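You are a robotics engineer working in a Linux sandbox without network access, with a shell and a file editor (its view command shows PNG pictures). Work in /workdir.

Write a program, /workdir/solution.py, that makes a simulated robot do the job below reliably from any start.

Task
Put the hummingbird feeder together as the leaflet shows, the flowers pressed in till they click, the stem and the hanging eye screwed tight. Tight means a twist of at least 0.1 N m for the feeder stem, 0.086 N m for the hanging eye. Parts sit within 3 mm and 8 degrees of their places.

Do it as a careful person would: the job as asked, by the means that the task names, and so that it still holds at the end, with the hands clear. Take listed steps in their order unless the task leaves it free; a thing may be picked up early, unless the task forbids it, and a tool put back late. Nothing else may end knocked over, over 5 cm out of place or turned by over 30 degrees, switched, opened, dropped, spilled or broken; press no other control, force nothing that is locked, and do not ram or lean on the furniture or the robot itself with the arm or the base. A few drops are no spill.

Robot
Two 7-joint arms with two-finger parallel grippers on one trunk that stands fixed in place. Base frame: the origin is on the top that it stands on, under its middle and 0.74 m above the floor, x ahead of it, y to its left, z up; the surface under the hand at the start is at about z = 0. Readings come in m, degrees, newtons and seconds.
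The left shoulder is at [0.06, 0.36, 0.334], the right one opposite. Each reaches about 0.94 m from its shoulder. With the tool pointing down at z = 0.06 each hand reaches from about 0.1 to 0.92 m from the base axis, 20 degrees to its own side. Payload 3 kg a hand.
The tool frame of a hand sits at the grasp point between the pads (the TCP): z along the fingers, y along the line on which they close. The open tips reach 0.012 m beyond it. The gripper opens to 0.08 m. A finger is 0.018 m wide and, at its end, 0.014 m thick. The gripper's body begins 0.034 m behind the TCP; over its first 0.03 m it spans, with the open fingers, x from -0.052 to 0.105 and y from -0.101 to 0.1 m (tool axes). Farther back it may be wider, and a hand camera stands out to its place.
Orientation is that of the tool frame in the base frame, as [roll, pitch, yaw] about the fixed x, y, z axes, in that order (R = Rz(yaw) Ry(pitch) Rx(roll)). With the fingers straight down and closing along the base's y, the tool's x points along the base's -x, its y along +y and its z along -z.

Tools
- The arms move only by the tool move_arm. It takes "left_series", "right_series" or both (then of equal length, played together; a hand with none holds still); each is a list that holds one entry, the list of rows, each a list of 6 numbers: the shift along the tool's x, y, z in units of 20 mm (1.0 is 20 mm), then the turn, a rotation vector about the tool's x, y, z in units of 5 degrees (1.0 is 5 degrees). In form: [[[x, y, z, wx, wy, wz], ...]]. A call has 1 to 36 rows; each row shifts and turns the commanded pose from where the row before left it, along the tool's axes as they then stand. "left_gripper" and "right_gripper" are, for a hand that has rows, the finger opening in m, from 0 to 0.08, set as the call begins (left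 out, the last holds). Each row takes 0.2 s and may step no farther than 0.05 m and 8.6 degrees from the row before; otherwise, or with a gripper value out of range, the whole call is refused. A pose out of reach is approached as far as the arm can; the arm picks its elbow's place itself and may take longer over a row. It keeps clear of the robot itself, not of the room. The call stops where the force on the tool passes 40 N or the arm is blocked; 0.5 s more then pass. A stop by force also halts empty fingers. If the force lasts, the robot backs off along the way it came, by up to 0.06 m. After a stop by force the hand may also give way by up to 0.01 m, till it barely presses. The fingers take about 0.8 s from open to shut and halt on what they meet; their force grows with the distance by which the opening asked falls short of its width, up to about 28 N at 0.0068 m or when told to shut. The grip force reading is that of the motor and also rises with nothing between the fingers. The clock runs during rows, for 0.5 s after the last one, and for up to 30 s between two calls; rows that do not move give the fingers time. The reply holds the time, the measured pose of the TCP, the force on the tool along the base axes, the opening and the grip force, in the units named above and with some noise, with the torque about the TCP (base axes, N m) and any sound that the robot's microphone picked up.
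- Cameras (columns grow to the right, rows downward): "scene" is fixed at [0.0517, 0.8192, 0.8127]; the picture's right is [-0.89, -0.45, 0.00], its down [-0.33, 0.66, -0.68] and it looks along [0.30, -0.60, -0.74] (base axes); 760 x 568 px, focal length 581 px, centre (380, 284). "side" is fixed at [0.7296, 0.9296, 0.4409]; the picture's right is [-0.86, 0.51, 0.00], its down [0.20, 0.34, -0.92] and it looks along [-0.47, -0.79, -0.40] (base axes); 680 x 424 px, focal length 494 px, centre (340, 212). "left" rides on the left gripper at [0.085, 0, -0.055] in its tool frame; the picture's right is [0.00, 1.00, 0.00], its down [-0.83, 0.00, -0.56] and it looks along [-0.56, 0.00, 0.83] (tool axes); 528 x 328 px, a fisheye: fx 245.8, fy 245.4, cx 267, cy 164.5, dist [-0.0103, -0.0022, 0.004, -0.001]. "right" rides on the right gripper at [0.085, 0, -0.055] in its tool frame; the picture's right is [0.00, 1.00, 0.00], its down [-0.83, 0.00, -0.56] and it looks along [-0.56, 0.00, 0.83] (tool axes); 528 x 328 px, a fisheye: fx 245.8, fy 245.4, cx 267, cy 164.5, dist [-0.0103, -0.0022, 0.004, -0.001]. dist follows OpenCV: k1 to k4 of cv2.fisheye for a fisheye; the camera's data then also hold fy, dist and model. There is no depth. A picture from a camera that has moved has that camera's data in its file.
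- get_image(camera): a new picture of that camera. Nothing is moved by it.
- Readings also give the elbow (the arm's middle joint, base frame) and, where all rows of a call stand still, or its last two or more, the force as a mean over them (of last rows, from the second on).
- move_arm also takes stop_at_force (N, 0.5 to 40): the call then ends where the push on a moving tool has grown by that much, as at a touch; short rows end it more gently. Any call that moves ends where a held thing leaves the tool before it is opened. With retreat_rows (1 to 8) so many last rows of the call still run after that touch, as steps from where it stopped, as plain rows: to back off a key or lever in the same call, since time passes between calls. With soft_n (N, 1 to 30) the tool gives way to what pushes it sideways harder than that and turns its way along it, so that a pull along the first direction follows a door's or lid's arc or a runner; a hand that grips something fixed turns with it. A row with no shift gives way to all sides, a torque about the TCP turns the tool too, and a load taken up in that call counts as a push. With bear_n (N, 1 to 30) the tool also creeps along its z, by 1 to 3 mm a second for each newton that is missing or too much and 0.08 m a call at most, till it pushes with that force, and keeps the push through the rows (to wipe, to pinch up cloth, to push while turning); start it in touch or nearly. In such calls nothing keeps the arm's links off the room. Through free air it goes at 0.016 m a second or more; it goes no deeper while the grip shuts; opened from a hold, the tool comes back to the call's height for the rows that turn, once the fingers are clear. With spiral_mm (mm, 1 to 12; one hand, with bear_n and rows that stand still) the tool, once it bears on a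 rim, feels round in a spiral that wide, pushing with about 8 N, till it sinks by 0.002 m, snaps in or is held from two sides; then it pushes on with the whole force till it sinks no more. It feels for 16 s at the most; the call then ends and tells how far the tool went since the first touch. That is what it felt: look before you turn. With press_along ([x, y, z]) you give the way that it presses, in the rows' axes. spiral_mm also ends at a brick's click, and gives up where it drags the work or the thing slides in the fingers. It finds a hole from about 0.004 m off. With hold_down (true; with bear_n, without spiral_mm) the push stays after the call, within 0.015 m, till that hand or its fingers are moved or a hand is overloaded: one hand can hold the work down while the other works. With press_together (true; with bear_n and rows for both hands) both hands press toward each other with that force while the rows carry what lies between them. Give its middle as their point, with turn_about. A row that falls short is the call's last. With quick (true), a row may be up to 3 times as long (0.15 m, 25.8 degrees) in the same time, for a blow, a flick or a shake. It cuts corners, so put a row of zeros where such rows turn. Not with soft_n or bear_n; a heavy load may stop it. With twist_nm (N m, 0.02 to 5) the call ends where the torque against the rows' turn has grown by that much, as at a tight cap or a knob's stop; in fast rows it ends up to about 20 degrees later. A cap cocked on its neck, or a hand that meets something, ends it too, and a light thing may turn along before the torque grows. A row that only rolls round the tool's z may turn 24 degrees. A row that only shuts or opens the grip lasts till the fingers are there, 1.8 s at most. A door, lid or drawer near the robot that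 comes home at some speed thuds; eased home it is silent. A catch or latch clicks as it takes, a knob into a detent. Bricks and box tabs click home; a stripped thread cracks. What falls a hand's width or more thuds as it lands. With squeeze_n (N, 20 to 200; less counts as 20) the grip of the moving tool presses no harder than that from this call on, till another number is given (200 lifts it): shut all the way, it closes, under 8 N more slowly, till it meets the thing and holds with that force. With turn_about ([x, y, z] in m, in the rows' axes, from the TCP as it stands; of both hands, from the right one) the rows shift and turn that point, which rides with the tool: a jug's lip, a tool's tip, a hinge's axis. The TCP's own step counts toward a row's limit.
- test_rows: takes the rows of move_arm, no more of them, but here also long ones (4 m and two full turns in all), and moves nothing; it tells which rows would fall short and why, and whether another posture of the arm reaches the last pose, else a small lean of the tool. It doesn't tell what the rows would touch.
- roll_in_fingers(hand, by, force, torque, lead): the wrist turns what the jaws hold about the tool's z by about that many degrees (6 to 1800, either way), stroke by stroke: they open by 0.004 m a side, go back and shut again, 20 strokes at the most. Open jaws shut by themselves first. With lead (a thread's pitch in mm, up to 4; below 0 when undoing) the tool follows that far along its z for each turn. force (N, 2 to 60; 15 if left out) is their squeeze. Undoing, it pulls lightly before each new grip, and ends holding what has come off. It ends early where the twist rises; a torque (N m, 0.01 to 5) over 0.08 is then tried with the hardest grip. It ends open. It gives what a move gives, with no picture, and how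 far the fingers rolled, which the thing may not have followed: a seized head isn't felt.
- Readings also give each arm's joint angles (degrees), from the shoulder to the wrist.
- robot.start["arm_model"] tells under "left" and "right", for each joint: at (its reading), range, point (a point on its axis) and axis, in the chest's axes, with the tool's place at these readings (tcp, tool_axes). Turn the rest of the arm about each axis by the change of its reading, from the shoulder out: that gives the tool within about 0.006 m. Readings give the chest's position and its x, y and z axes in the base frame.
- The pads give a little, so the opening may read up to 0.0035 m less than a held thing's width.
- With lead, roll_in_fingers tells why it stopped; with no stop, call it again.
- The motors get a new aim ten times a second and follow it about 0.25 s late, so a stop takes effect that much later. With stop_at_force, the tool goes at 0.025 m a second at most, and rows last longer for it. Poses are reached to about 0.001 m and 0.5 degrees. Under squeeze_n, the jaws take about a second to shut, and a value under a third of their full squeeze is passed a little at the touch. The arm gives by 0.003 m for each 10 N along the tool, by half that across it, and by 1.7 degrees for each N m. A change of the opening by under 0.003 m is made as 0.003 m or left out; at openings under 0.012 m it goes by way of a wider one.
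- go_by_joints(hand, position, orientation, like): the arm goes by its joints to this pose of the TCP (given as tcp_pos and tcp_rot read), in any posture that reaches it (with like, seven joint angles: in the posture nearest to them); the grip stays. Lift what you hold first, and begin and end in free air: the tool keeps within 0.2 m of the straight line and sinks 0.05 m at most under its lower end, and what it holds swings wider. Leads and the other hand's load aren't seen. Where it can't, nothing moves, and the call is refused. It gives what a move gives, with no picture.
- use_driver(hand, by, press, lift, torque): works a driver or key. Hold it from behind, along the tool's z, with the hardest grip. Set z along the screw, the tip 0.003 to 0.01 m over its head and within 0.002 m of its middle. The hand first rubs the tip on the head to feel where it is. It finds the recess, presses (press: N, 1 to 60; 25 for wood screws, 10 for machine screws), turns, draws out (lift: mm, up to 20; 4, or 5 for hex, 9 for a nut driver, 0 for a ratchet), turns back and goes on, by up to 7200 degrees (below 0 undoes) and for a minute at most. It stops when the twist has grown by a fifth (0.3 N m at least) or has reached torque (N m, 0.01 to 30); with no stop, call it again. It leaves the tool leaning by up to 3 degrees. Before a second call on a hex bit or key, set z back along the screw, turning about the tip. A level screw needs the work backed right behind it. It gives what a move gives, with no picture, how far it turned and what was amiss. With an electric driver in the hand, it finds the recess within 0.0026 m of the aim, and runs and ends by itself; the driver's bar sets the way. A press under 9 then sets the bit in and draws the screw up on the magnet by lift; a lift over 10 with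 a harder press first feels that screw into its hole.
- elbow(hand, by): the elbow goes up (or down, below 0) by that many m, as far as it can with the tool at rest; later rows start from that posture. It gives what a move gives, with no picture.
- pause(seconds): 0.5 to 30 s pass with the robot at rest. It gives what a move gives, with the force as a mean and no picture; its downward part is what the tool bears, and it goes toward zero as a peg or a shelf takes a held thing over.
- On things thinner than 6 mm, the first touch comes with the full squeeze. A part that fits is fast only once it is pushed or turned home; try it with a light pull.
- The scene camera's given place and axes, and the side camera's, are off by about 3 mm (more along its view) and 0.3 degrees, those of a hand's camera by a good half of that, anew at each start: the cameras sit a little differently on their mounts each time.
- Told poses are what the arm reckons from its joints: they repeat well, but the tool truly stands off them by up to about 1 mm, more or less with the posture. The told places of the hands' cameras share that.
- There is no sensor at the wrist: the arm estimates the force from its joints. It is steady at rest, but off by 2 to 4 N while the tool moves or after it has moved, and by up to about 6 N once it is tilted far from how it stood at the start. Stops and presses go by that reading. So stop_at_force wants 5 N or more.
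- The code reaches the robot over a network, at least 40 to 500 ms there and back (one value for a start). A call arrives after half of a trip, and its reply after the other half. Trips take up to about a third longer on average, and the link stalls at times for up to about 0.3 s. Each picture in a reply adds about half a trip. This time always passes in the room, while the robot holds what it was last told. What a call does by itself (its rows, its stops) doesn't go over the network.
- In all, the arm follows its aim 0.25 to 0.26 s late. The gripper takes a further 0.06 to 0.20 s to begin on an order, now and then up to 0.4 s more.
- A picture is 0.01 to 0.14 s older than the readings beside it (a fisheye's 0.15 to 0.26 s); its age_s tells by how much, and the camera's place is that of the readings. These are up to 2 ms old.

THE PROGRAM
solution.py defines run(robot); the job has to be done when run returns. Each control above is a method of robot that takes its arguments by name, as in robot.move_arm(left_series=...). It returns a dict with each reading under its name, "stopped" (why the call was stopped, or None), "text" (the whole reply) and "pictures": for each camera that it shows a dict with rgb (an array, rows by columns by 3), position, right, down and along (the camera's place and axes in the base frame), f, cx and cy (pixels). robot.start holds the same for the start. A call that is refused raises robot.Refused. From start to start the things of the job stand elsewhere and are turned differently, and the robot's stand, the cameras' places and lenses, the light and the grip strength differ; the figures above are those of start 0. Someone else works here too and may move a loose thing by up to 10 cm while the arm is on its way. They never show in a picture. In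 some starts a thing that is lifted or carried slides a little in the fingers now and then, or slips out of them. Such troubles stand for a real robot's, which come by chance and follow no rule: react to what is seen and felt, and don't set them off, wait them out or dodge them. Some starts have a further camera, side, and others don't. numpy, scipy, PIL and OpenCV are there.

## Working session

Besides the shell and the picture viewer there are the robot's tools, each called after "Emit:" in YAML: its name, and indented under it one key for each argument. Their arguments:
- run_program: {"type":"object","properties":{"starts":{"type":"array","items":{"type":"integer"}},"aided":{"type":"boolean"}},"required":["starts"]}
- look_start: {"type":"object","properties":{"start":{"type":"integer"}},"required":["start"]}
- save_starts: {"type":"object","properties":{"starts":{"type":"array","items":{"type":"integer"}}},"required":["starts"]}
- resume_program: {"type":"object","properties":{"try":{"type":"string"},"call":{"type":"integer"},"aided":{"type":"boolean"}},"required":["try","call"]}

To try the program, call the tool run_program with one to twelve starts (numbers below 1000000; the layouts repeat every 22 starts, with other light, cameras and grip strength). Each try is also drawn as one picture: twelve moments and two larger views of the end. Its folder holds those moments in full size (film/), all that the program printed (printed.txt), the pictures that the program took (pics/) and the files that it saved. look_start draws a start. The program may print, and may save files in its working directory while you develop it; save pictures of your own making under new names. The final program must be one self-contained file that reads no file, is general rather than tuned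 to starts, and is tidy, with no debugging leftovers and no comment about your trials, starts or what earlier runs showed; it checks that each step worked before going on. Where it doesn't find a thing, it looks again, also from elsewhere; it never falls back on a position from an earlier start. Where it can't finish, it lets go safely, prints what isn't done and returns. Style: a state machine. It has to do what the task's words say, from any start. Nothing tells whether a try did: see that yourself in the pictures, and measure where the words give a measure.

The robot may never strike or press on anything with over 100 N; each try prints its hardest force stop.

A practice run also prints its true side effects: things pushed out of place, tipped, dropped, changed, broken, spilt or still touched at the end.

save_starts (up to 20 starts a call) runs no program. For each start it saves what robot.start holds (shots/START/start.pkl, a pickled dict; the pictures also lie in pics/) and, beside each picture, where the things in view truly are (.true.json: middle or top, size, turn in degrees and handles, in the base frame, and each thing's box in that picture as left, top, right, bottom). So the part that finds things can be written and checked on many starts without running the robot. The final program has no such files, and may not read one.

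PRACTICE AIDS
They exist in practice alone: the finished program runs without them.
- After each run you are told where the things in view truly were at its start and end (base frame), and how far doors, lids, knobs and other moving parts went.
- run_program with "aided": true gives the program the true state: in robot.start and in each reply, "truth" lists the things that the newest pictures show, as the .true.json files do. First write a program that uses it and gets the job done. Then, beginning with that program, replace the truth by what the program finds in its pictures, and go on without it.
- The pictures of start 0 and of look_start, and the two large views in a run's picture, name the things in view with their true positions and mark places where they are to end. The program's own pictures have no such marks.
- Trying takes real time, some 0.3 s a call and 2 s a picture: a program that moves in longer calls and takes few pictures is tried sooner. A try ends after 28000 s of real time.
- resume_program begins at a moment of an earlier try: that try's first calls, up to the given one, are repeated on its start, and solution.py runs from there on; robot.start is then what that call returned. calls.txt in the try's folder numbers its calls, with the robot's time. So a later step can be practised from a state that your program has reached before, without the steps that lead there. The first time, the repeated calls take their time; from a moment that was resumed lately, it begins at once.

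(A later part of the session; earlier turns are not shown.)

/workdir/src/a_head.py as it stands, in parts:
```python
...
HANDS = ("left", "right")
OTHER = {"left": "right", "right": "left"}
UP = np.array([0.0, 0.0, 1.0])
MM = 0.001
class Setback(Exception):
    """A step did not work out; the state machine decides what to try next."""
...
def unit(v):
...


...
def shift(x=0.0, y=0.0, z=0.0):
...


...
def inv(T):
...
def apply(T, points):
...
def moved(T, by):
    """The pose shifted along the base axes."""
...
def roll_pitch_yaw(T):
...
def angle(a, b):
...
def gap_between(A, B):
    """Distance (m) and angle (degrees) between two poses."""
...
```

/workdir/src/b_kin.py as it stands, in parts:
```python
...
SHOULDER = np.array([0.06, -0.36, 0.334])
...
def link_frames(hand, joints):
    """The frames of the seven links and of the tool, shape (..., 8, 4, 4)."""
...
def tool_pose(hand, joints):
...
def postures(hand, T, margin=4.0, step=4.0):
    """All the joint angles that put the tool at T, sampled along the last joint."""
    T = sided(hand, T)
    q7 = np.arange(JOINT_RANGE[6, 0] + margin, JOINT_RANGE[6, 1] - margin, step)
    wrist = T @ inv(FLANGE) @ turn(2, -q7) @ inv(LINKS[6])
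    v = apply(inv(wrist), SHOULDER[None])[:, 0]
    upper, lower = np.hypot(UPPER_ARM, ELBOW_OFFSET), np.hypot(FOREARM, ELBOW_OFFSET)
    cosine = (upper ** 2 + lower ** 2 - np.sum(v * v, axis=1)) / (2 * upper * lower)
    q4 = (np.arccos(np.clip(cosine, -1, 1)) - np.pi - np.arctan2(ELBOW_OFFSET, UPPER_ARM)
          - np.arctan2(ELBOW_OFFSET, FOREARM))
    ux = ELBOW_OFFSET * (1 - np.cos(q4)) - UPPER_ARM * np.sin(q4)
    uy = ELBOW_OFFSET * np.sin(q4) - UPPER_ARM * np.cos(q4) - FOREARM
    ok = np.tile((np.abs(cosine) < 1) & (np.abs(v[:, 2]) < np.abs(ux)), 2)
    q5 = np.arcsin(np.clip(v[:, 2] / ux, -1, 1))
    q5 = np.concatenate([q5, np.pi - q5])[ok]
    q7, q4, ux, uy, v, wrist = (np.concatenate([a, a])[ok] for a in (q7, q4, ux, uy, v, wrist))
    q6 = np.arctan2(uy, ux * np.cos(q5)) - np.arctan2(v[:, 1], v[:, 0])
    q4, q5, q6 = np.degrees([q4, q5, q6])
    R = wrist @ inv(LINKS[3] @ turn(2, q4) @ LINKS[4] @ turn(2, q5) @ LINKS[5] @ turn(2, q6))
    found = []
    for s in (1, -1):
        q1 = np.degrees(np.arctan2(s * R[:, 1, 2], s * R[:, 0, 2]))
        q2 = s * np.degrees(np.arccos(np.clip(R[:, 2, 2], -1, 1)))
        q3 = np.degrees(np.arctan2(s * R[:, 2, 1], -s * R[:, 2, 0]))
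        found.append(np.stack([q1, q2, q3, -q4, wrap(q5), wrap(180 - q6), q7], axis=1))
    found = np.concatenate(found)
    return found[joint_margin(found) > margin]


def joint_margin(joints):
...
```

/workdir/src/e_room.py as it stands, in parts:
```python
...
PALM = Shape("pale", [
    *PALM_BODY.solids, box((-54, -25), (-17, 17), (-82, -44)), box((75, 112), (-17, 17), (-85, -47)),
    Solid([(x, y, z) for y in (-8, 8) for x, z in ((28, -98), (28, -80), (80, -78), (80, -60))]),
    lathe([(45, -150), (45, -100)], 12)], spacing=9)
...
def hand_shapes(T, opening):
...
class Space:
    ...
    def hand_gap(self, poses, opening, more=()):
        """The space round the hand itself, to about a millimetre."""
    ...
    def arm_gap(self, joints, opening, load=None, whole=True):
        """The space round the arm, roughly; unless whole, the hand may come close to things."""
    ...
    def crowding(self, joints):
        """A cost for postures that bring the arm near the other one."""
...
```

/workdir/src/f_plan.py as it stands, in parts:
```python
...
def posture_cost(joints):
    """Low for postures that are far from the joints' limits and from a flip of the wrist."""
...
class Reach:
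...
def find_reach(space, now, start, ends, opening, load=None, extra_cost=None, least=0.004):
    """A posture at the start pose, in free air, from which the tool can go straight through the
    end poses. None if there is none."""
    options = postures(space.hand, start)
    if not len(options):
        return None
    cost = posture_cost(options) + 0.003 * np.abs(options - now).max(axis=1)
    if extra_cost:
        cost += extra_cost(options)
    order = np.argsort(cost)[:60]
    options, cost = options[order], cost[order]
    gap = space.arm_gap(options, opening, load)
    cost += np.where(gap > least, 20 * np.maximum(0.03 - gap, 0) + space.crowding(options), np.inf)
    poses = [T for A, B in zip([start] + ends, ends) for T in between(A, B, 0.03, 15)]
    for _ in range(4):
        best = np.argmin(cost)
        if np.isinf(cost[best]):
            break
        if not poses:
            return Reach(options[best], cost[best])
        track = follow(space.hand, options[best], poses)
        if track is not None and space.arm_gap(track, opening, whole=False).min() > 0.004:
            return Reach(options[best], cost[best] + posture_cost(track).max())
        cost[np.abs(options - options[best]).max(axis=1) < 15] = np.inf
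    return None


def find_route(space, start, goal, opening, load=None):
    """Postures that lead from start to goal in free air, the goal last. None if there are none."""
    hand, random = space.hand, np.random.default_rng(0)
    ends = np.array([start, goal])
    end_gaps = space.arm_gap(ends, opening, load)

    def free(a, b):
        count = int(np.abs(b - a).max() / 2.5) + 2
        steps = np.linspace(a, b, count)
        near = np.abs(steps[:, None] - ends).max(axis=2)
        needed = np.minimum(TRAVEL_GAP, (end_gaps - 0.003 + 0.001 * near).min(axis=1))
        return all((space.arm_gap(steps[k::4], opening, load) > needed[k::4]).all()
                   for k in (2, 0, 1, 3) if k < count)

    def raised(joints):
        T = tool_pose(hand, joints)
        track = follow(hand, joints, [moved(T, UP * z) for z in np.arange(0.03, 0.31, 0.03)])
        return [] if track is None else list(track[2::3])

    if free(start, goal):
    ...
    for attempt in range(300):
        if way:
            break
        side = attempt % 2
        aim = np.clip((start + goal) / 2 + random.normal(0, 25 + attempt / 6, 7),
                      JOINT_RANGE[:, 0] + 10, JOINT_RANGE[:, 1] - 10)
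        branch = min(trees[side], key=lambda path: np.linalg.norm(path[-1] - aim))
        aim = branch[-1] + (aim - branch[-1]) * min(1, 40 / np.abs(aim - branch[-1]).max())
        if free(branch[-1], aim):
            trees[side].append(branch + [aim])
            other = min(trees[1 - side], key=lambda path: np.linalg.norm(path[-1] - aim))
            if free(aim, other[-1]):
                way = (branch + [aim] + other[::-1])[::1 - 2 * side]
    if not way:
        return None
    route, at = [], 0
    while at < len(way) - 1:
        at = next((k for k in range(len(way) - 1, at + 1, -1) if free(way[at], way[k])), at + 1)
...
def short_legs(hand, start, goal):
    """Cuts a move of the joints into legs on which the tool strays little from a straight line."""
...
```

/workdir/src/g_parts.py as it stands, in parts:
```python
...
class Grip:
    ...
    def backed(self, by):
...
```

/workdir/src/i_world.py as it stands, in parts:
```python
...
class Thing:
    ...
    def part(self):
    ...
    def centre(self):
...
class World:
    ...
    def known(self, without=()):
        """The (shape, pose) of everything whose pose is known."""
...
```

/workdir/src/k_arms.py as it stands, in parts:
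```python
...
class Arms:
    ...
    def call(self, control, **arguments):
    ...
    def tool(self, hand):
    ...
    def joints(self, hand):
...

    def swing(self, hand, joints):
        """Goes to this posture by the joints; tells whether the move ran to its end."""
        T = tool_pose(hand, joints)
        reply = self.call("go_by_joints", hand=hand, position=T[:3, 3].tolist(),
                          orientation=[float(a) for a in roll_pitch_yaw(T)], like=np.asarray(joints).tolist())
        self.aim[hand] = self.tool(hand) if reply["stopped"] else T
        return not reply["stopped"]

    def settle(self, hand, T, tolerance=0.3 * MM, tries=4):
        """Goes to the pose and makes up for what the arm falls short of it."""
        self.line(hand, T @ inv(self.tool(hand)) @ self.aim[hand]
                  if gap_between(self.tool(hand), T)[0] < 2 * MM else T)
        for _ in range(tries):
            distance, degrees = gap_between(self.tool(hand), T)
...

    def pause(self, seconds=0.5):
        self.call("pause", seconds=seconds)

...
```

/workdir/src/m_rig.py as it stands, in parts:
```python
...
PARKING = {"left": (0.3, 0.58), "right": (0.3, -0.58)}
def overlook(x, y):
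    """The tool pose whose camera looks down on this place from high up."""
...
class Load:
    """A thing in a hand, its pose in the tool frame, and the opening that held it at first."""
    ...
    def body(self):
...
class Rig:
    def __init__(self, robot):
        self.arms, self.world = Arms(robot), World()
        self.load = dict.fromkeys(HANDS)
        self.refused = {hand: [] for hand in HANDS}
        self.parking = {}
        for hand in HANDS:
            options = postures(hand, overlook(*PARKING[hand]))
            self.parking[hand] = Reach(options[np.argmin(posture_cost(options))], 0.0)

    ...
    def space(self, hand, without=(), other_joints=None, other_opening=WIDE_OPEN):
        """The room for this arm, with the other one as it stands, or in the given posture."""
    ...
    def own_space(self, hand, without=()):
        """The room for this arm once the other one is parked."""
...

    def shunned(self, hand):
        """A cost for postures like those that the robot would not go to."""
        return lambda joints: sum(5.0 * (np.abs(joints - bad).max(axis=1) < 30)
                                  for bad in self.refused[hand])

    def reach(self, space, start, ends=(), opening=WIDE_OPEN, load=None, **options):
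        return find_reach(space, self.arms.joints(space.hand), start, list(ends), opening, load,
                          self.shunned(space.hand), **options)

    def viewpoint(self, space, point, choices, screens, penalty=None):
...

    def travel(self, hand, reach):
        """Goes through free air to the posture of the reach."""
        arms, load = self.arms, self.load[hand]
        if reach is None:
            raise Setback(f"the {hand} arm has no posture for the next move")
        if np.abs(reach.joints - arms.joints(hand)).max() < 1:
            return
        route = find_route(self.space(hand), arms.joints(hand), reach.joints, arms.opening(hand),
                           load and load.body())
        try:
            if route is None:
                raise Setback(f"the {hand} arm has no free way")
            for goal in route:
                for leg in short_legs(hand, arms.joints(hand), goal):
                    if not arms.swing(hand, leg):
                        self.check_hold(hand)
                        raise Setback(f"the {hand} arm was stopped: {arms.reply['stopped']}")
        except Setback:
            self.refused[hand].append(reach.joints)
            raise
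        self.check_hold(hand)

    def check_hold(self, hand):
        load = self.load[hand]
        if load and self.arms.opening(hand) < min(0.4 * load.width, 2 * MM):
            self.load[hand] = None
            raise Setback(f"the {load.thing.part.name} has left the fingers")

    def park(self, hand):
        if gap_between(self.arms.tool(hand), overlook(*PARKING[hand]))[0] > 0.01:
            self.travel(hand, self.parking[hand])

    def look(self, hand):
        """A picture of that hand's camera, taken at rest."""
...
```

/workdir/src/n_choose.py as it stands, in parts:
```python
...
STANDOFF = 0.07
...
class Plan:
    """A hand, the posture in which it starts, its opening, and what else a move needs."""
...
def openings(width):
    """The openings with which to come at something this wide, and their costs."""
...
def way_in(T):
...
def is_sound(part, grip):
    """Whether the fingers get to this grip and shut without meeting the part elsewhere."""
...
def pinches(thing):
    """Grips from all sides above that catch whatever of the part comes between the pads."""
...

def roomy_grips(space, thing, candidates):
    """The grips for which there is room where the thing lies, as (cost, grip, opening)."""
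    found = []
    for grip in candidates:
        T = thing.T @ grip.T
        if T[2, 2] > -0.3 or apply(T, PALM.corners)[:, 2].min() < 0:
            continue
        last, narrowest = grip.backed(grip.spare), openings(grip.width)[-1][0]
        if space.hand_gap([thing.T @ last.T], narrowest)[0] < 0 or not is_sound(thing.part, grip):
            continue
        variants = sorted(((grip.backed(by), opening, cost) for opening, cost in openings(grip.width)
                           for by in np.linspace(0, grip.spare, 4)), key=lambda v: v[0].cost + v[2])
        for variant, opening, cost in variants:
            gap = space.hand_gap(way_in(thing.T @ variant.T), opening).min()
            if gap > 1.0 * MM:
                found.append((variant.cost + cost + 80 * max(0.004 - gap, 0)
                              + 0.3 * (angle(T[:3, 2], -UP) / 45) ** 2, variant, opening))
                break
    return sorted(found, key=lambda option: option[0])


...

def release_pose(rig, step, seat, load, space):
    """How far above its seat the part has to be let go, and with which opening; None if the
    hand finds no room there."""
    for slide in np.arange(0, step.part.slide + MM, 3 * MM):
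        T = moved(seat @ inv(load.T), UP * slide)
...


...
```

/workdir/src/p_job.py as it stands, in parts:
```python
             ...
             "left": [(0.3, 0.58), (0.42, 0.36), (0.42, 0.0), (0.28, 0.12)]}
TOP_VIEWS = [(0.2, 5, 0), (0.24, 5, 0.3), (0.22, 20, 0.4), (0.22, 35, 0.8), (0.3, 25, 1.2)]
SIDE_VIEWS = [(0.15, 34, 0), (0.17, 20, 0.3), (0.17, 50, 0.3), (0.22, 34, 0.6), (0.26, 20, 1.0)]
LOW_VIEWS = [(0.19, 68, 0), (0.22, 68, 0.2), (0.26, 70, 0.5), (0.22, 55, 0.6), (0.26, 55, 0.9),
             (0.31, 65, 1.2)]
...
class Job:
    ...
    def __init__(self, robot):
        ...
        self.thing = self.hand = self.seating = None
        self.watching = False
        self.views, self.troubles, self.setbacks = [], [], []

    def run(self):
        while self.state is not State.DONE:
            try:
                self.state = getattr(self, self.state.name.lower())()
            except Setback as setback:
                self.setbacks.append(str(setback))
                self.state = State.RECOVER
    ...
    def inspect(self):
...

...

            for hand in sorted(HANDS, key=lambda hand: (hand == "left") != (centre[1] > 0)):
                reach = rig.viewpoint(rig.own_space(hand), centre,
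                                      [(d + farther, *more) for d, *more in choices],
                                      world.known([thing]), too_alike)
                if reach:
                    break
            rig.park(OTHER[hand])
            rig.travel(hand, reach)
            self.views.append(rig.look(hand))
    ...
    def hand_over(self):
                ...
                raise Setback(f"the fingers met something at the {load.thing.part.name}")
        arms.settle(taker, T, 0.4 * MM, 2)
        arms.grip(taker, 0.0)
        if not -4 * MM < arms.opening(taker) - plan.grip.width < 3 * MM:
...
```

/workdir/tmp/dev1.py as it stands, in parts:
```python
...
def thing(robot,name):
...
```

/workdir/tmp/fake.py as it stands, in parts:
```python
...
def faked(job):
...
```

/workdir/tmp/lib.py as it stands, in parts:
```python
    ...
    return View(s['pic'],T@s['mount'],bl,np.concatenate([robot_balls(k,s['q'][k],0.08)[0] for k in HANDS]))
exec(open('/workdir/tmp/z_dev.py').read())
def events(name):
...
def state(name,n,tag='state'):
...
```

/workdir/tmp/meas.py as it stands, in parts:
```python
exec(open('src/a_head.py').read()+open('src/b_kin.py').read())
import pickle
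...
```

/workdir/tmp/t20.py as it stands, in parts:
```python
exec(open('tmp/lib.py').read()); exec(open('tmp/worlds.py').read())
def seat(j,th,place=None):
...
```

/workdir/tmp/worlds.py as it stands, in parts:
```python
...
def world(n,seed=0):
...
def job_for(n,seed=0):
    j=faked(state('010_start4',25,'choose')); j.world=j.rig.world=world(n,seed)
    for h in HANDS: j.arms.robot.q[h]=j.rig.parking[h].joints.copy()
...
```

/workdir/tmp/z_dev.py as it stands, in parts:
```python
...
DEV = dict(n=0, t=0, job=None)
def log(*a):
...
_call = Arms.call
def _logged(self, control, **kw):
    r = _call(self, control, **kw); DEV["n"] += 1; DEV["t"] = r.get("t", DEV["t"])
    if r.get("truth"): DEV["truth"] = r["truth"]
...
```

```bash
cd /workdir; python - <<'E'
s=open('src/b_kin.py').read()
s=s.replace("""    return found[joint_margin(found) > margin]

""","""    found = found[joint_margin(found) > margin]
    return found[elbow_is_up(found)]


def elbow_is_up(joints):
    \"\"\"Whether the elbow stands well above the line from the shoulder to the wrist.\"\"\"
    points = link_frames("right", joints)[..., :3, 3] - SHOULDER
    elbow, line = points[..., 3, :], unit(points[..., 5, :])
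    return unit(elbow - line * np.sum(elbow * line, axis=-1, keepdims=True))[..., 2] > 0.55

""")
open('src/b_kin.py','w').write(s)

s=open('src/f_plan.py').read()
s=s.replace("""        return all((space.arm_gap(steps[k::4], opening, load) > needed[k::4]).all()
                   for k in (2, 0, 1, 3) if k < count)
""","""        return not is_refused(a, b) and all(
            (space.arm_gap(steps[k::4], opening, load) > needed[k::4]).all()
            for k in (2, 0, 1, 3) if k < count)

    def is_refused(a, b):
        return any(np.abs(leg - pair).max() < 15 for leg in refused for pair in ([a, b], [b, a]))
""")
s=s.replace("""def find_route(space, start, goal, opening, load=None):
    \"\"\"Postures that lead from start to goal in free air, the goal last. None if there are none.\"\"\"
""","""def find_route(space, start, goal, opening, load=None, refused=()):
    \"\"\"Postures that lead from start to goal in free air, the goal last, without the legs that
    the robot has refused. None if there are none.\"\"\"
""")
s=s.replace("""        return [] if track is None else list(track[2::3])
""","""        return [] if track is None else [q for q in track[2::3] if elbow_is_up(q)]
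""")
s=s.replace("""        if free(branch[-1], aim):
""","""        if elbow_is_up(aim) and aim[5] > 0 and free(branch[-1], aim):
""")
open('src/f_plan.py','w').write(s)

s=open('src/m_rig.py').read()
old=s[s.index("    def travel(self"):s.index("    def check_hold")]
new='''    def travel(self, hand, reach):
        """Goes through free air to the posture of the reach."""
        arms, load = self.arms, self.load[hand]
        if reach is None:
            raise Setback(f"the {hand} arm has no posture for the next move")
        if np.abs(reach.joints - arms.joints(hand)).max() < 1:
            return
        refused = []
        while len(refused) < 4:
            route = find_route(self.space(hand), arms.joints(hand), reach.joints,
                               arms.opening(hand), load and load.body(), refused)
            if route is None:
                break
            for goal in route:
                leg = np.array([arms.joints(hand), goal])
                if not all(self.swing(hand, joints) for joints in short_legs(hand, *leg)):
                    refused.append(leg)
                    break
            else:
                return
        self.shunned[hand].append(reach.joints)
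        raise Setback(f"the {hand} arm has no free way")

    def swing(self, hand, joints):
        """Goes to the posture by the joints; tells whether the robot agreed to."""
        if not self.arms.swing(hand, joints):
            return False
        self.check_hold(hand)
        if self.arms.reply["stopped"]:
            raise Setback(f"the {hand} arm was stopped: {self.arms.reply['stopped']}")
        return True

'''
s=s.replace(old,new)
s=s.replace("self.refused = {hand: [] for hand in HANDS}","self.shunned = {hand: [] for hand in HANDS}")
s=s.replace('''    def shunned(self, hand):
        """A cost for postures like those that the robot would not go to."""
        return lambda joints: sum(5.0 * (np.abs(joints - bad).max(axis=1) < 30)
                                  for bad in self.refused[hand])''','''    def dislike(self, hand):
        """A cost for postures like those to which no way was found."""
        return lambda joints: sum(5.0 * (np.abs(joints - bad).max(axis=1) < 30)
                                  for bad in self.shunned[hand])''')
s=s.replace("self.shunned(space.hand)","self.dislike(space.hand)")
open('src/m_rig.py','w').write(s)

s=open('src/k_arms.py').read()
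old=s[s.index("    def swing(self"):s.index("    def pause(self")]
new='''    def swing(self, hand, joints):
        """Goes to this posture by the joints; tells whether the robot agreed to."""
        T = tool_pose(hand, joints)
        try:
            reply = self.call("go_by_joints", hand=hand, position=T[:3, 3].tolist(),
                              orientation=np.array(roll_pitch_yaw(T)).tolist(),
                              like=np.asarray(joints).tolist())
        except Setback:
            return False
        self.aim[hand] = self.tool(hand) if reply["stopped"] else T
        return True

'''
s=s.replace(old,new)
open('src/k_arms.py','w').write(s)

s=open('src/n_choose.py').read()
old=s[s.index("def roomy_grips("):s.index("def release_pose(")]
new='''def make_room(space, thing, grip):
    """The grip as it can be taken where the thing lies, as (added cost, grip, opening), or None."""
    last, narrowest = grip.backed(grip.spare), openings(grip.width)[-1][0]
    if space.hand_gap([thing.T @ last.T], narrowest)[0] < 0 or not is_sound(thing.part, grip):
        return None
    variants = [(grip.backed(by), opening, cost) for opening, cost in openings(grip.width)
                for by in np.linspace(0, grip.spare, 4)]
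    for variant, opening, cost in sorted(variants, key=lambda v: v[0].cost + v[2]):
        gap = space.hand_gap(way_in(thing.T @ variant.T), opening).min()
        if gap > 1.0 * MM:
            return variant.cost - grip.cost + cost + 80 * max(0.004 - gap, 0), variant, opening
    return None


def ranked_grips(thing, candidates):
    """The grips from above as (cost, cost of the best posture, hand, grip), the handiest first."""
    found = []
    for grip in candidates:
        T = thing.T @ grip.T
        if T[2, 2] < -0.3 and apply(T, PALM.corners)[:, 2].min() > 0:
            cost = grip.cost + 0.3 * (angle(T[:3, 2], -UP) / 45) ** 2
            found += [(cost, posture_cost(postures(hand, T, step=10)).min(initial=np.inf), hand, grip)
                      for hand in HANDS]
    return sorted((option for option in found if option[1] < np.inf),
                  key=lambda option: option[0] + 2 * option[1])


def lifted(T):
    return moved(T, UP * 0.07)


def plan_fetch(rig, step, thing):
    """The best way to take the thing: to seat it at once, or else to hand it over, or else to
    lay it down in the open. The plan's onward tells which."""
    spaces = {hand: rig.own_space(hand, [thing]) for hand in HANDS}
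    ways = [(plan_seat, lambda: [grip for grip in thing.part.grips if grip.fitting], 6)]
    if thing.T[2, 2] < 0.5 or not thing.small:
        ways.append((plan_meeting, lambda: thing.part.grips, 2))
    if thing.small:
        ways.append((plan_laying, lambda: thing.part.grips + pinches(thing), 4))
    best = None
    for number, (onward, candidates, enough) in enumerate(ways):
        tried = 0
        for cost, posture, hand, grip in ranked_grips(thing, candidates()):
            cost += 3 * number
            if tried > (enough if best and best.cost < 6 + 3 * number else 30) or (
                    best and cost + 2 * posture + 0.8 > best.cost):
                break
            room = make_room(spaces[hand], thing, grip)
            if room is None:
                continue
            cost, grip, opening = cost + room[0], *room[1:]
            T = thing.T @ grip.T
            reach = rig.reach(spaces[hand], T @ shift(z=-STANDOFF), [T, lifted(T)])
            if reach is None or (best and cost + reach.cost + 0.5 > best.cost):
                continue
            tried += 1
            then = onward(rig, step, hand, Load(thing, inv(grip.T), grip.width))
            if then and (best is None or cost + reach.cost + then.cost < best.cost):
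                best = Plan(hand, reach, cost + reach.cost + then.cost, opening, grip=grip,
                            onward=onward)
        if best and best.cost < 6 + 3 * number:
            break
    return best


'''
s=s.replace(old,new)
open('src/n_choose.py','w').write(s)
s=open('src/p_job.py').read()
s=s.replace("        arms.settle(taker, T, 0.4 * MM, 2)\n","")
open('src/p_job.py','w').write(s)
s=open('tmp/worlds.py').read()
s=s.replace("j.world=j.rig.world=world(n,seed)","j.world=j.rig.world=world(n,seed); j.rig.shunned={h:[] for h in HANDS}")
open('tmp/worlds.py','w').write(s)
s=open('tmp/z_dev.py').read()
s=s.replace("""    r = _call(self, control, **kw); DEV""","""    try: r = _call(self, control, **kw)
    except Setback as e:
        log("REFUSED", e, kw.get("hand"), self.joints(kw["hand"]) if "hand" in kw else "", np.round(kw.get("like", 0))); raise
    DEV""")
open('tmp/z_dev.py','w').write(s)
E
export OMP_NUM_THREADS=1 OPENBLAS_NUM_THREADS=1; (python tmp/t20.py 0 1 2 3 4 5 > tmp/o1 2>&1 & python tmp/t20.py 11 12 13 14 15 16 > tmp/o2 2>&1; wait); cat tmp/o1 tmp/o2
```

```text
0 perch(0.48,-0.13 t36) NONE; perch(0.34,-0.37 t90) meet l 8.7 2s; perch(0.41,-0.38 t36) seat r 5.8 0s; flower(0.18,-0.18 t180) meet l 8.2 7s; eye(0.56,0.46 t90) meet l 7.1 0s | 20s
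1 perch(0.53,-0.06 t36) layi r 4.4 1s; bead(0.63,0.60 t0) seat l 2.6 12s; eye(0.45,0.53 t90) meet l 8.4 0s | 23s
2 eye(0.47,0.41 t90) meet l 7.3 0s | 10s
3 perch(0.12,-0.16 t36) layi l 5.4 1s; perch(0.41,-0.35 t157) meet l 7.9 2s; flower(0.47,-0.04 t49) layi r 4.1 1s; eye(0.51,0.57 t90) meet l 6.9 0s | 15s
4 perch(0.51,-0.00 t36) layi l 4.3 1s; eye(0.49,0.57 t90) meet l 6.5 1s | 11s
5 perch(0.50,-0.10 t36) layi l 4.2 0s; perch(0.24,-0.37 t36) NONE; eye(0.22,0.42 t90) layi l 11.6 1s | 14s
11 perch(0.47,-0.42 t36) layi r 4.2 0s; perch(0.56,-0.49 t36) layi r 3.6 0s; flower(0.21,-0.59 t123) layi r 9.1 9s; stem(0.41,-0.47 t0) NONE; eye(0.43,0.24 t90) meet r 7.8 0s | 26s
12 perch(0.18,-0.38 t36) seat r 22.1 1s; perch(0.47,-0.51 t90) meet r 7.6 2s; perch(0.12,-0.46 t36) layi r 6.5 0s; flower(0.22,-0.55 t52) layi r 18.3 1s; eye(0.42,0.17 t90) meet r 6.9 0s | 13s
13 perch(0.52,-0.19 t36) layi l 4.5 0s; perch(0.50,-0.28 t90) meet r 7.9 2s; perch(0.32,-0.45 t90) layi r 7.2 8s; flower(0.47,-0.44 t123) meet r 7.8 9s; eye(0.57,0.27 t90) layi l 7.3 1s | 29s
14 perch(0.40,-0.60 t157) meet r 6.7 1s; flower(0.58,-0.53 t123) meet r 7.0 9s; eye(0.19,0.32 t90) layi r 9.5 1s | 20s
15 perch(0.29,-0.31 t36) seat l 5.1 0s; flower(0.21,-0.25 t0) seat l 5.5 2s; eye(0.52,0.30 t90) meet l 7.4 1s | 15s
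16 perch(0.55,-0.17 t36) layi r 4.6 1s; perch(0.07,-0.20 t36) seat r 5.3 0s; flower(0.41,0.10 t123) meet l 6.6 9s; eye(0.36,0.49 t90) meet l 8.3 0s | 20s
```

```bash
cd /workdir; tmp/build.sh tmp/z_dev.py tmp/x4.py; export OMP_NUM_THREADS=1 OPENBLAS_NUM_THREADS=1; (python tmp/t20.py 6 7 8 9 10 17 18 19 20 21 > tmp/o1 2>&1 &)
```

```text
2409 solution.py
```

Emit:
run_program:
  starts: [4,1]
  aided: true

```text
start 4: the program ran to its end; ended at 35 s after 24 calls; force stops 0; side effects: none; picture: runs/019_start4/film.png
truly, at the start (base frame, m): feeder basin middle [0.34, 0.201, 0.032], turned -91.0 degrees; feeder cover middle [0.114, 0.521, 0.011], turned -167.0 degrees; perch middle [0.515, -0.002, 0.009], turned 67.0 degrees; perch middle [0.376, -0.284, 0.009], turned 108.0 degrees; perch middle [0.542, -0.219, 0.009], turned -48.0 degrees; perch middle [0.192, -0.082, 0.009], turned 88.0 degrees; rain guard middle [0.404, 0.436, 0.024], turned -15.0 degrees; bead middle [0.177, 0.648, 0.009], turned -60.0 degrees; ant moat middle [0.351, 0.674, 0.015], turned 59.0 degrees; feeding flower middle [0.195, -0.19, 0.012], turned -155.0 degrees; feeding flower middle [0.296, 0.054, 0.012], turned -153.0 degrees; feeding flower middle [0.413, 0.057, 0.012], turned -141.0 degrees; feeding flower middle [0.483, -0.111, 0.012], turned -125.0 degrees; feeder stem middle [0.408, -0.068, 0.081], turned -90.0 degrees; hanging eye middle [0.484, 0.57, 0.012], turned -27.0 degrees; leaflet middle [0.675, 0.182, 0.133], turned -92.0 degrees
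truly, at the end (base frame, m): feeder basin middle [0.34, 0.201, 0.032], turned -91.0 degrees; feeder cover middle [0.114, 0.521, 0.011], turned -167.0 degrees; perch middle [0.515, -0.002, 0.009], turned 67.0 degrees; perch middle [0.376, -0.284, 0.009], turned 108.0 degrees; perch middle [0.542, -0.219, 0.009], turned -48.0 degrees; perch middle [0.192, -0.082, 0.009], turned 88.0 degrees; rain guard middle [0.404, 0.436, 0.024], turned -15.0 degrees; bead middle [0.177, 0.648, 0.009], turned -60.0 degrees; ant moat middle [0.351, 0.674, 0.015], turned 59.0 degrees; feeding flower middle [0.195, -0.19, 0.012], turned -155.0 degrees; feeding flower middle [0.296, 0.054, 0.012], turned -153.0 degrees; feeding flower middle [0.413, 0.057, 0.012], turned -141.0 degrees; feeding flower middle [0.483, -0.111, 0.012], turned -125.0 degrees; feeder stem middle [0.408, -0.068, 0.081], turned -90.0 degrees; hanging eye middle [0.484, 0.57, 0.012], turned -27.0 degrees; drying block middle [0.335, -0.105, 0.013], turned -90.0 degrees
seated 0 t 35 cpu 7 ['the right arm has no posture for the next move']

start 1: the program ran to its end; ended at 74 s after 46 calls; force stops 0; side effects: hb cover is still touched; picture: runs/019_start1/film.png
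truly, at the start (base frame, m): feeder basin middle [0.218, 0.169, 0.032], turned 160.0 degrees; feeder cover middle [0.262, 0.422, 0.011], turned -103.0 degrees; perch middle [0.136, -0.143, 0.009], turned 68.0 degrees; perch middle [0.415, 0.073, 0.009], turned -25.0 degrees; perch middle [0.529, -0.064, 0.009], turned -34.0 degrees; perch middle [0.474, -0.225, 0.009], turned -43.0 degrees; rain guard middle [0.46, 0.408, 0.024], turned -94.0 degrees; bead middle [0.63, 0.6, 0.009], turned -91.0 degrees; ant moat middle [0.261, 0.612, 0.015], turned 23.0 degrees; feeding flower middle [0.477, 0.18, 0.012], turned 70.0 degrees; feeding flower middle [0.332, 0.002, 0.012], turned 172.0 degrees; feeding flower middle [0.167, -0.036, 0.012], turned -15.0 degrees; feeding flower middle [0.188, -0.291, 0.012], turned -136.0 degrees; feeder stem middle [0.408, -0.118, 0.081], turned -90.0 degrees; hanging eye middle [0.452, 0.529, 0.012], turned -127.0 degrees; leaflet middle [0.667, 0.103, 0.133], turned -93.0 degrees
truly, at the end (base frame, m): feeder basin middle [0.218, 0.169, 0.032], turned 160.0 degrees; feeder cover middle [0.218, 0.167, 0.116], turned -20.0 degrees; perch middle [0.136, -0.143, 0.009], turned 68.0 degrees; perch middle [0.415, 0.073, 0.009], turned -25.0 degrees; perch middle [0.529, -0.064, 0.009], turned -34.0 degrees; perch middle [0.474, -0.225, 0.009], turned -43.0 degrees; rain guard middle [0.46, 0.408, 0.024], turned -94.0 degrees; bead middle [0.63, 0.6, 0.009], turned -91.0 degrees; ant moat middle [0.261, 0.612, 0.015], turned 23.0 degrees; feeding flower middle [0.477, 0.18, 0.012], turned 70.0 degrees; feeding flower middle [0.332, 0.002, 0.012], turned 172.0 degrees; feeding flower middle [0.167, -0.036, 0.012], turned -15.0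 degrees; feeding flower middle [0.188, -0.291, 0.012], turned -136.0 degrees; feeder stem middle [0.408, -0.118, 0.081], turned -90.0 degrees; hanging eye middle [0.452, 0.529, 0.012], turned -127.0 degrees; drying block middle [0.335, -0.155, 0.013], turned -90.0 degrees
seated 0 t 74 cpu 12 ['the left arm has no free way']
```

```bash
cd /workdir; cat tmp/o1; cat runs/019_start4/log.txt | cut -c1-250; echo; cat runs/019_start1/log.txt | cut -c1-400
```

```text
6 flower(0.21,-0.08 t123) meet l 6.1 9s; eye(0.49,0.27 t90) meet r 7.6 0s | 20s
7 flower(0.19,-0.20 t0) seat l 5.2 1s; eye(0.36,0.53 t90) meet l 8.7 1s | 11s
8 flower(0.40,-0.24 t52) NONE; eye(0.42,0.32 t90) meet r 7.0 0s | 17s
9 flower(0.22,-0.14 t35) layi l 4.2 1s; flower(0.18,-0.24 t0) seat l 5.1 2s; eye(0.47,0.26 t90) layi l 6.9 1s | 13s
10 perch(0.53,-0.19 t36) layi l 4.4 1s; perch(0.19,-0.46 t36) layi r 23.0 1s; perch(0.25,-0.55 t36) layi r 6.1 1s; eye(0.47,0.00 t90) meet r 7.2 1s | 16s
[0 0s] [0.6015, -0.1579, 0.2907]
[24 35s] SURVEY -> CHOOSE  cpu 5
[24 35s] CHOOSE -> INSPECT  cpu 0
[24 35s] INSPECT SETBACK the right arm has no posture for the next move
[24 35s] RECOVER -> DONE  cpu 0

[0 0s] [0.5696, -0.0804, 0.2841]
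[25 31s] SURVEY -> CHOOSE  cpu 7
[25 31s] CHOOSE -> INSPECT  cpu 0
[32 50s] INSPECT -> FETCH ('feeder cover', array([0.26, 0.42, 0.01]), 'tilt 0') cpu 1
[38 62s]   fit | COVER d[-0.    0.16 -0.49] r[-0.27 -0.22 -0.05] sup[0.81 0.98 0.97] n[253 302 303]
[44 69s]   fit | COVER d[-0.5   0.45 -0.66] r[-0.66 -0.64 -0.52] sup[0.47] n[89]
[44 69s] FETCH -> ALIGN right cpu 1
[46 74s] ALIGN SETBACK the left arm has no free way
[46 74s] RECOVER -> DONE  cpu 0
```

```bash
cd /workdir; cat tmp/o1 | tail -5; cat > tmp/t22.py <<'E'
exec(open('tmp/lib.py').read()); exec(open('tmp/worlds.py').read())
j=state('019_start1',46,'recover'); h='left'; o='right'
goal=j.rig.shunned[h][0]; q0=j.arms.joints(h); print(goal.round(),tool_pose(h,goal)[:3,3],np.round(roll_pitch_yaw(tool_pose(h,goal))),'other',j.arms.joints(o),tool_pose(o,j.arms.joints(o))[:3,3],np.round(roll_pitch_yaw(tool_pose(o,j.arms.joints(o)))))
sp=j.rig.space(h); print(sp.arm_gap(np.linspace(q0,goal,12),0.08)*1000, posture_cost(goal),sp.crowding(goal))
j=faked(state('019_start4',24,'inspect')); th=j.thing; w=j.world
for h in HANDS:
  for ch in ([(0.26,5,0)],[(0.3,5,0)],[(0.28,20,0)],[(0.28,35,0)],[(0.36,25,0)],[(0.21,34,0)],[(0.23,50,0)],[(0.3,50,0)],[(0.4,40,0)],[(0.4,10,0)]):
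    r=j.rig.viewpoint(j.rig.own_space(h),th.centre,ch,w.known([th])); print(h,ch,r and (r.joints.round(),round(r.cost,1)))
E
python tmp/t22.py
```

```text
7 flower(0.19,-0.20 t0) seat l 5.2 1s; eye(0.36,0.53 t90) meet l 8.7 1s | 11s
8 flower(0.40,-0.24 t52) NONE; eye(0.42,0.32 t90) meet r 7.0 0s | 17s
9 flower(0.22,-0.14 t35) layi l 4.2 1s; flower(0.18,-0.24 t0) seat l 5.1 2s; eye(0.47,0.26 t90) layi l 6.9 1s | 13s
10 perch(0.53,-0.19 t36) layi l 4.4 1s; perch(0.19,-0.46 t36) layi r 23.0 1s; perch(0.25,-0.55 t36) layi r 6.1 1s; eye(0.47,0.00 t90) meet r 7.2 1s | 16s
17 eye(0.28,0.50 t90) meet l 7.5 1s | 12s
[ 113.   -7.  -34.  157.  -24.   48. -201.] [0.15 0.04 0.14] [ 180.   22. -120.] other [  15.7   42.7   54.4  113.4   -9.6   58.  -116.8] [0.22 0.17 0.13] [180.  31.  10.]
[ 45.83  40.49  37.82  39.12  44.18  -7.41 -41.25 -63.4  -99.31 -84.34 -26.19  25.19] 1.0854772011970637 1.0177623507682976
left [(0.26, 5, 0)] None
left [(0.3, 5, 0)] None
left [(0.28, 20, 0)] None
left [(0.28, 35, 0)] None
left [(0.36, 25, 0)] None
left [(0.21, 34, 0)] (array([ -9., -11., -59., 164., 155., -24.,  75.]), np.float64(8.9))
left [(0.23, 50, 0)] (array([ -45.,    5.,  -68.,  161., -155.,  -24.,   23.]), np.float64(8.9))
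left [(0.3, 50, 0)] (array([ -77.,  -18.,    2.,  167.,    2.,   39., -177.]), np.float64(1.1))
left [(0.4, 40, 0)] (array([ -78.,  -31.,    2.,  160.,    2.,   54., -177.]), np.float64(0.7))
left [(0.4, 10, 0)] None
right [(0.26, 5, 0)] None
right [(0.3, 5, 0)] None
right [(0.28, 20, 0)] None
right [(0.28, 35, 0)] None
right [(0.36, 25, 0)] None
right [(0.21, 34, 0)] None
right [(0.23, 50, 0)] None
right [(0.3, 50, 0)] None
right [(0.4, 40, 0)] None
right [(0.4, 10, 0)] None
```

```bash
cd /workdir; python - <<'E'
s=open('src/f_plan.py').read()
s=s.replace("""    cost += np.where(gap > least, 20 * np.maximum(0.03 - gap, 0) + space.crowding(options), np.inf)
""","""    crowding = space.crowding(np.linspace(options, (options + now) / 2, 3)).max(axis=0)
    cost += np.where(gap > least, 20 * np.maximum(0.03 - gap, 0) + crowding, np.inf)
""")
open('src/f_plan.py','w').write(s)
s=open('src/p_job.py').read()
s=s.replace("""TOP_VIEWS = [(0.2, 5, 0), (0.24, 5, 0.3), (0.22, 20, 0.4), (0.22, 35, 0.8), (0.3, 25, 1.2)]
SIDE_VIEWS = [(0.15, 34, 0), (0.17, 20, 0.3), (0.17, 50, 0.3), (0.22, 34, 0.6), (0.26, 20, 1.0)]
""","""FAR_VIEWS = [(0.22, 50, 1.5), (0.28, 45, 2.0), (0.26, 60, 2.2), (0.36, 42, 3.0)]
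TOP_VIEWS = [(0.2, 5, 0), (0.24, 5, 0.3), (0.22, 20, 0.4), (0.22, 35, 0.8), (0.3, 25, 1.4),
             *FAR_VIEWS]
SIDE_VIEWS = [(0.15, 34, 0), (0.17, 20, 0.3), (0.17, 50, 0.3), (0.22, 34, 0.6), (0.26, 20, 1.0),
              *FAR_VIEWS]
""")
s=s.replace("""            for hand in sorted(HANDS, key=lambda hand: (hand == "left") != (centre[1] > 0)):
                reach = rig.viewpoint(rig.own_space(hand), centre,
                                      [(d + farther, *more) for d, *more in choices],
                                      world.known([thing]), too_alike)
                if reach:
                    break
            rig.park(OTHER[hand])
""","""            reaches = {hand: rig.viewpoint(rig.own_space(hand), centre,
                                           [(d + farther, *more) for d, *more in choices],
                                           world.known([thing]), too_alike) for hand in HANDS}
            hand = min(HANDS, key=lambda hand: reaches[hand].cost + 0.7 * rig.is_parked(hand)
                       if reaches[hand] else np.inf)
            reach = reaches[hand]
            rig.park(OTHER[hand])
""")
s=s.replace("""        reach = rig.viewpoint(
            space, entry, LOW_VIEWS, self.world.known() + hand_shapes(low, self.load.width),
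            lambda eye: 1.5 * (own @ unit((eye - entry) * (1, 1, 0))) ** 2)
        self.watching = reach is not None
        if reach:
            rig.travel(OTHER[hand], reach)
""","""        self.watching = False
        for _ in range(3):
            reach = rig.viewpoint(
                space, entry, LOW_VIEWS, self.world.known() + hand_shapes(low, self.load.width),
                lambda eye: 1.5 * (own @ unit((eye - entry) * (1, 1, 0))) ** 2)
            if reach is None or reach.cost > 7 or self.watching:
                break
            self.watching = rig.try_travel(OTHER[hand], reach)
""")
open('src/p_job.py','w').write(s)
s=open('src/m_rig.py').read()
old=s[s.index("    def travel(self"):s.index("    def swing(")]
new='''    def try_travel(self, hand, reach):
        """Goes through free air to the posture of the reach; tells whether there was a way."""
        arms, load = self.arms, self.load[hand]
        if np.abs(reach.joints - arms.joints(hand)).max() < 1:
            return True
        refused = []
        while len(refused) < 4:
            route = find_route(self.space(hand), arms.joints(hand), reach.joints,
                               arms.opening(hand), load and load.body(), refused)
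            if route is None:
                break
            for goal in route:
                leg = np.array([arms.joints(hand), goal])
                if not all(self.swing(hand, joints) for joints in short_legs(hand, *leg)):
                    refused.append(leg)
                    break
            else:
                return True
        self.shunned[hand].append(reach.joints)
        return False

    def travel(self, hand, reach):
        if reach is None or not self.try_travel(hand, reach):
            raise Setback(f"the {hand} arm has no way for its next move")

'''
s=s.replace(old,new)
s=s.replace('''    def park(self, hand):
        if gap_between(self.arms.tool(hand), overlook(*PARKING[hand]))[0] > 0.01:
''','''    def is_parked(self, hand):
        return gap_between(self.arms.tool(hand), overlook(*PARKING[hand]))[0] < 0.01

    def park(self, hand):
        if not self.is_parked(hand):
''')
open('src/m_rig.py','w').write(s)
E
cat tmp/o1 | tail -4; tmp/build.sh tmp/z_dev.py tmp/x4.py
```

```text
10 perch(0.53,-0.19 t36) layi l 4.4 1s; perch(0.19,-0.46 t36) layi r 23.0 1s; perch(0.25,-0.55 t36) layi r 6.1 1s; eye(0.47,0.00 t90) meet r 7.2 1s | 16s
17 eye(0.28,0.50 t90) meet l 7.5 1s | 12s
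18 perch(0.53,-0.15 t36) layi r 3.7 1s; eye(0.43,-0.09 t90) layi l 7.1 1s | 13s
19 perch(0.10,-0.20 t36) layi l 5.6 0s; perch(0.19,-0.44 t36) NONE; flower(0.46,-0.13 t123) meet l 6.8 8s; eye(0.39,0.48 t90) meet l 6.4 1s | 17s
2420 solution.py
```

Emit:
run_program:
  starts: [4,1]
  aided: true

```text
start 4: the program ran to its end; ended at 190 s after 115 calls; force stops 0; side effects: none; picture: runs/020_start4/film.png
truly, at the start (base frame, m): feeder basin middle [0.34, 0.201, 0.032], turned -91.0 degrees; feeder cover middle [0.114, 0.521, 0.011], turned -167.0 degrees; perch middle [0.515, -0.002, 0.009], turned 67.0 degrees; perch middle [0.376, -0.284, 0.009], turned 108.0 degrees; perch middle [0.542, -0.219, 0.009], turned -48.0 degrees; perch middle [0.192, -0.082, 0.009], turned 88.0 degrees; rain guard middle [0.404, 0.436, 0.024], turned -15.0 degrees; bead middle [0.177, 0.648, 0.009], turned -60.0 degrees; ant moat middle [0.351, 0.674, 0.015], turned 59.0 degrees; feeding flower middle [0.195, -0.19, 0.012], turned -155.0 degrees; feeding flower middle [0.296, 0.054, 0.012], turned -153.0 degrees; feeding flower middle [0.413, 0.057, 0.012], turned -141.0 degrees; feeding flower middle [0.483, -0.111, 0.012], turned -125.0 degrees; feeder stem middle [0.408, -0.068, 0.081], turned -90.0 degrees; hanging eye middle [0.484, 0.57, 0.012], turned -27.0 degrees; leaflet middle [0.675, 0.182, 0.133], turned -92.0 degrees
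truly, at the end (base frame, m): feeder basin middle [0.341, 0.203, 0.032], turned -90.0 degrees; feeder cover middle [0.341, 0.203, 0.045], turned 90.0 degrees; perch middle [0.515, -0.002, 0.009], turned 67.0 degrees; perch middle [0.376, -0.284, 0.009], turned 108.0 degrees; perch middle [0.542, -0.219, 0.009], turned -48.0 degrees; perch middle [0.192, -0.082, 0.009], turned 88.0 degrees; rain guard middle [0.404, 0.436, 0.024], turned -15.0 degrees; bead middle [0.177, 0.648, 0.009], turned -60.0 degrees; ant moat middle [0.351, 0.674, 0.015], turned 59.0 degrees; feeding flower middle [0.195, -0.19, 0.012], turned -155.0 degrees; feeding flower middle [0.341, 0.15, 0.044], turned -160.0 degrees; feeding flower middle [0.413, 0.057, 0.012], turned -141.0 degrees; feeding flower middle [0.483, -0.111, 0.012], turned -125.0 degrees; feeder stem middle [0.409, -0.068, 0.081], turned -94.0 degrees; hanging eye middle [0.484, 0.57, 0.012], turned -27.0 degrees; drying block middle [0.335, -0.105, 0.013], turned -90.0 degrees
seated 2 t 190 cpu 17 ['the feeding flower cannot be made out']

start 1: the program ran to its end; ended at 679 s after 333 calls; force stops 0; side effects: none; picture: runs/020_start1/film.png
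truly, at the start (base frame, m): feeder basin middle [0.218, 0.169, 0.032], turned 160.0 degrees; feeder cover middle [0.262, 0.422, 0.011], turned -103.0 degrees; perch middle [0.136, -0.143, 0.009], turned 68.0 degrees; perch middle [0.415, 0.073, 0.009], turned -25.0 degrees; perch middle [0.529, -0.064, 0.009], turned -34.0 degrees; perch middle [0.474, -0.225, 0.009], turned -43.0 degrees; rain guard middle [0.46, 0.408, 0.024], turned -94.0 degrees; bead middle [0.63, 0.6, 0.009], turned -91.0 degrees; ant moat middle [0.261, 0.612, 0.015], turned 23.0 degrees; feeding flower middle [0.477, 0.18, 0.012], turned 70.0 degrees; feeding flower middle [0.332, 0.002, 0.012], turned 172.0 degrees; feeding flower middle [0.167, -0.036, 0.012], turned -15.0 degrees; feeding flower middle [0.188, -0.291, 0.012], turned -136.0 degrees; feeder stem middle [0.408, -0.118, 0.081], turned -90.0 degrees; hanging eye middle [0.452, 0.529, 0.012], turned -127.0 degrees; leaflet middle [0.667, 0.103, 0.133], turned -93.0 degrees
truly, at the end (base frame, m): feeder basin middle [0.216, 0.164, 0.032], turned 105.0 degrees; feeder cover middle [0.216, 0.164, 0.045], turned -75.0 degrees; perch middle [0.136, -0.143, 0.009], turned 68.0 degrees; perch middle [0.415, 0.073, 0.009], turned -25.0 degrees; perch middle [0.529, -0.064, 0.009], turned -34.0 degrees; perch middle [0.474, -0.225, 0.009], turned -43.0 degrees; rain guard middle [0.215, 0.164, 0.126], turned -144.0 degrees; bead middle [0.215, 0.164, 0.159], turned 129.0 degrees; ant moat middle [0.215, 0.164, 0.183], turned -65.0 degrees; feeding flower middle [0.477, 0.18, 0.012], turned 70.0 degrees; feeding flower middle [0.332, 0.002, 0.012], turned 172.0 degrees; feeding flower middle [0.167, -0.036, 0.012], turned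 -15.0 degrees; feeding flower middle [0.188, -0.291, 0.012], turned -136.0 degrees; feeder stem middle [0.216, 0.164, 0.131], turned -104.0 degrees; hanging eye middle [0.216, 0.164, 0.221], turned -117.0 degrees; leaflet middle [0.667, 0.103, 0.133], turned -93.0 degrees
seated 6 t 678 cpu 47 []
```

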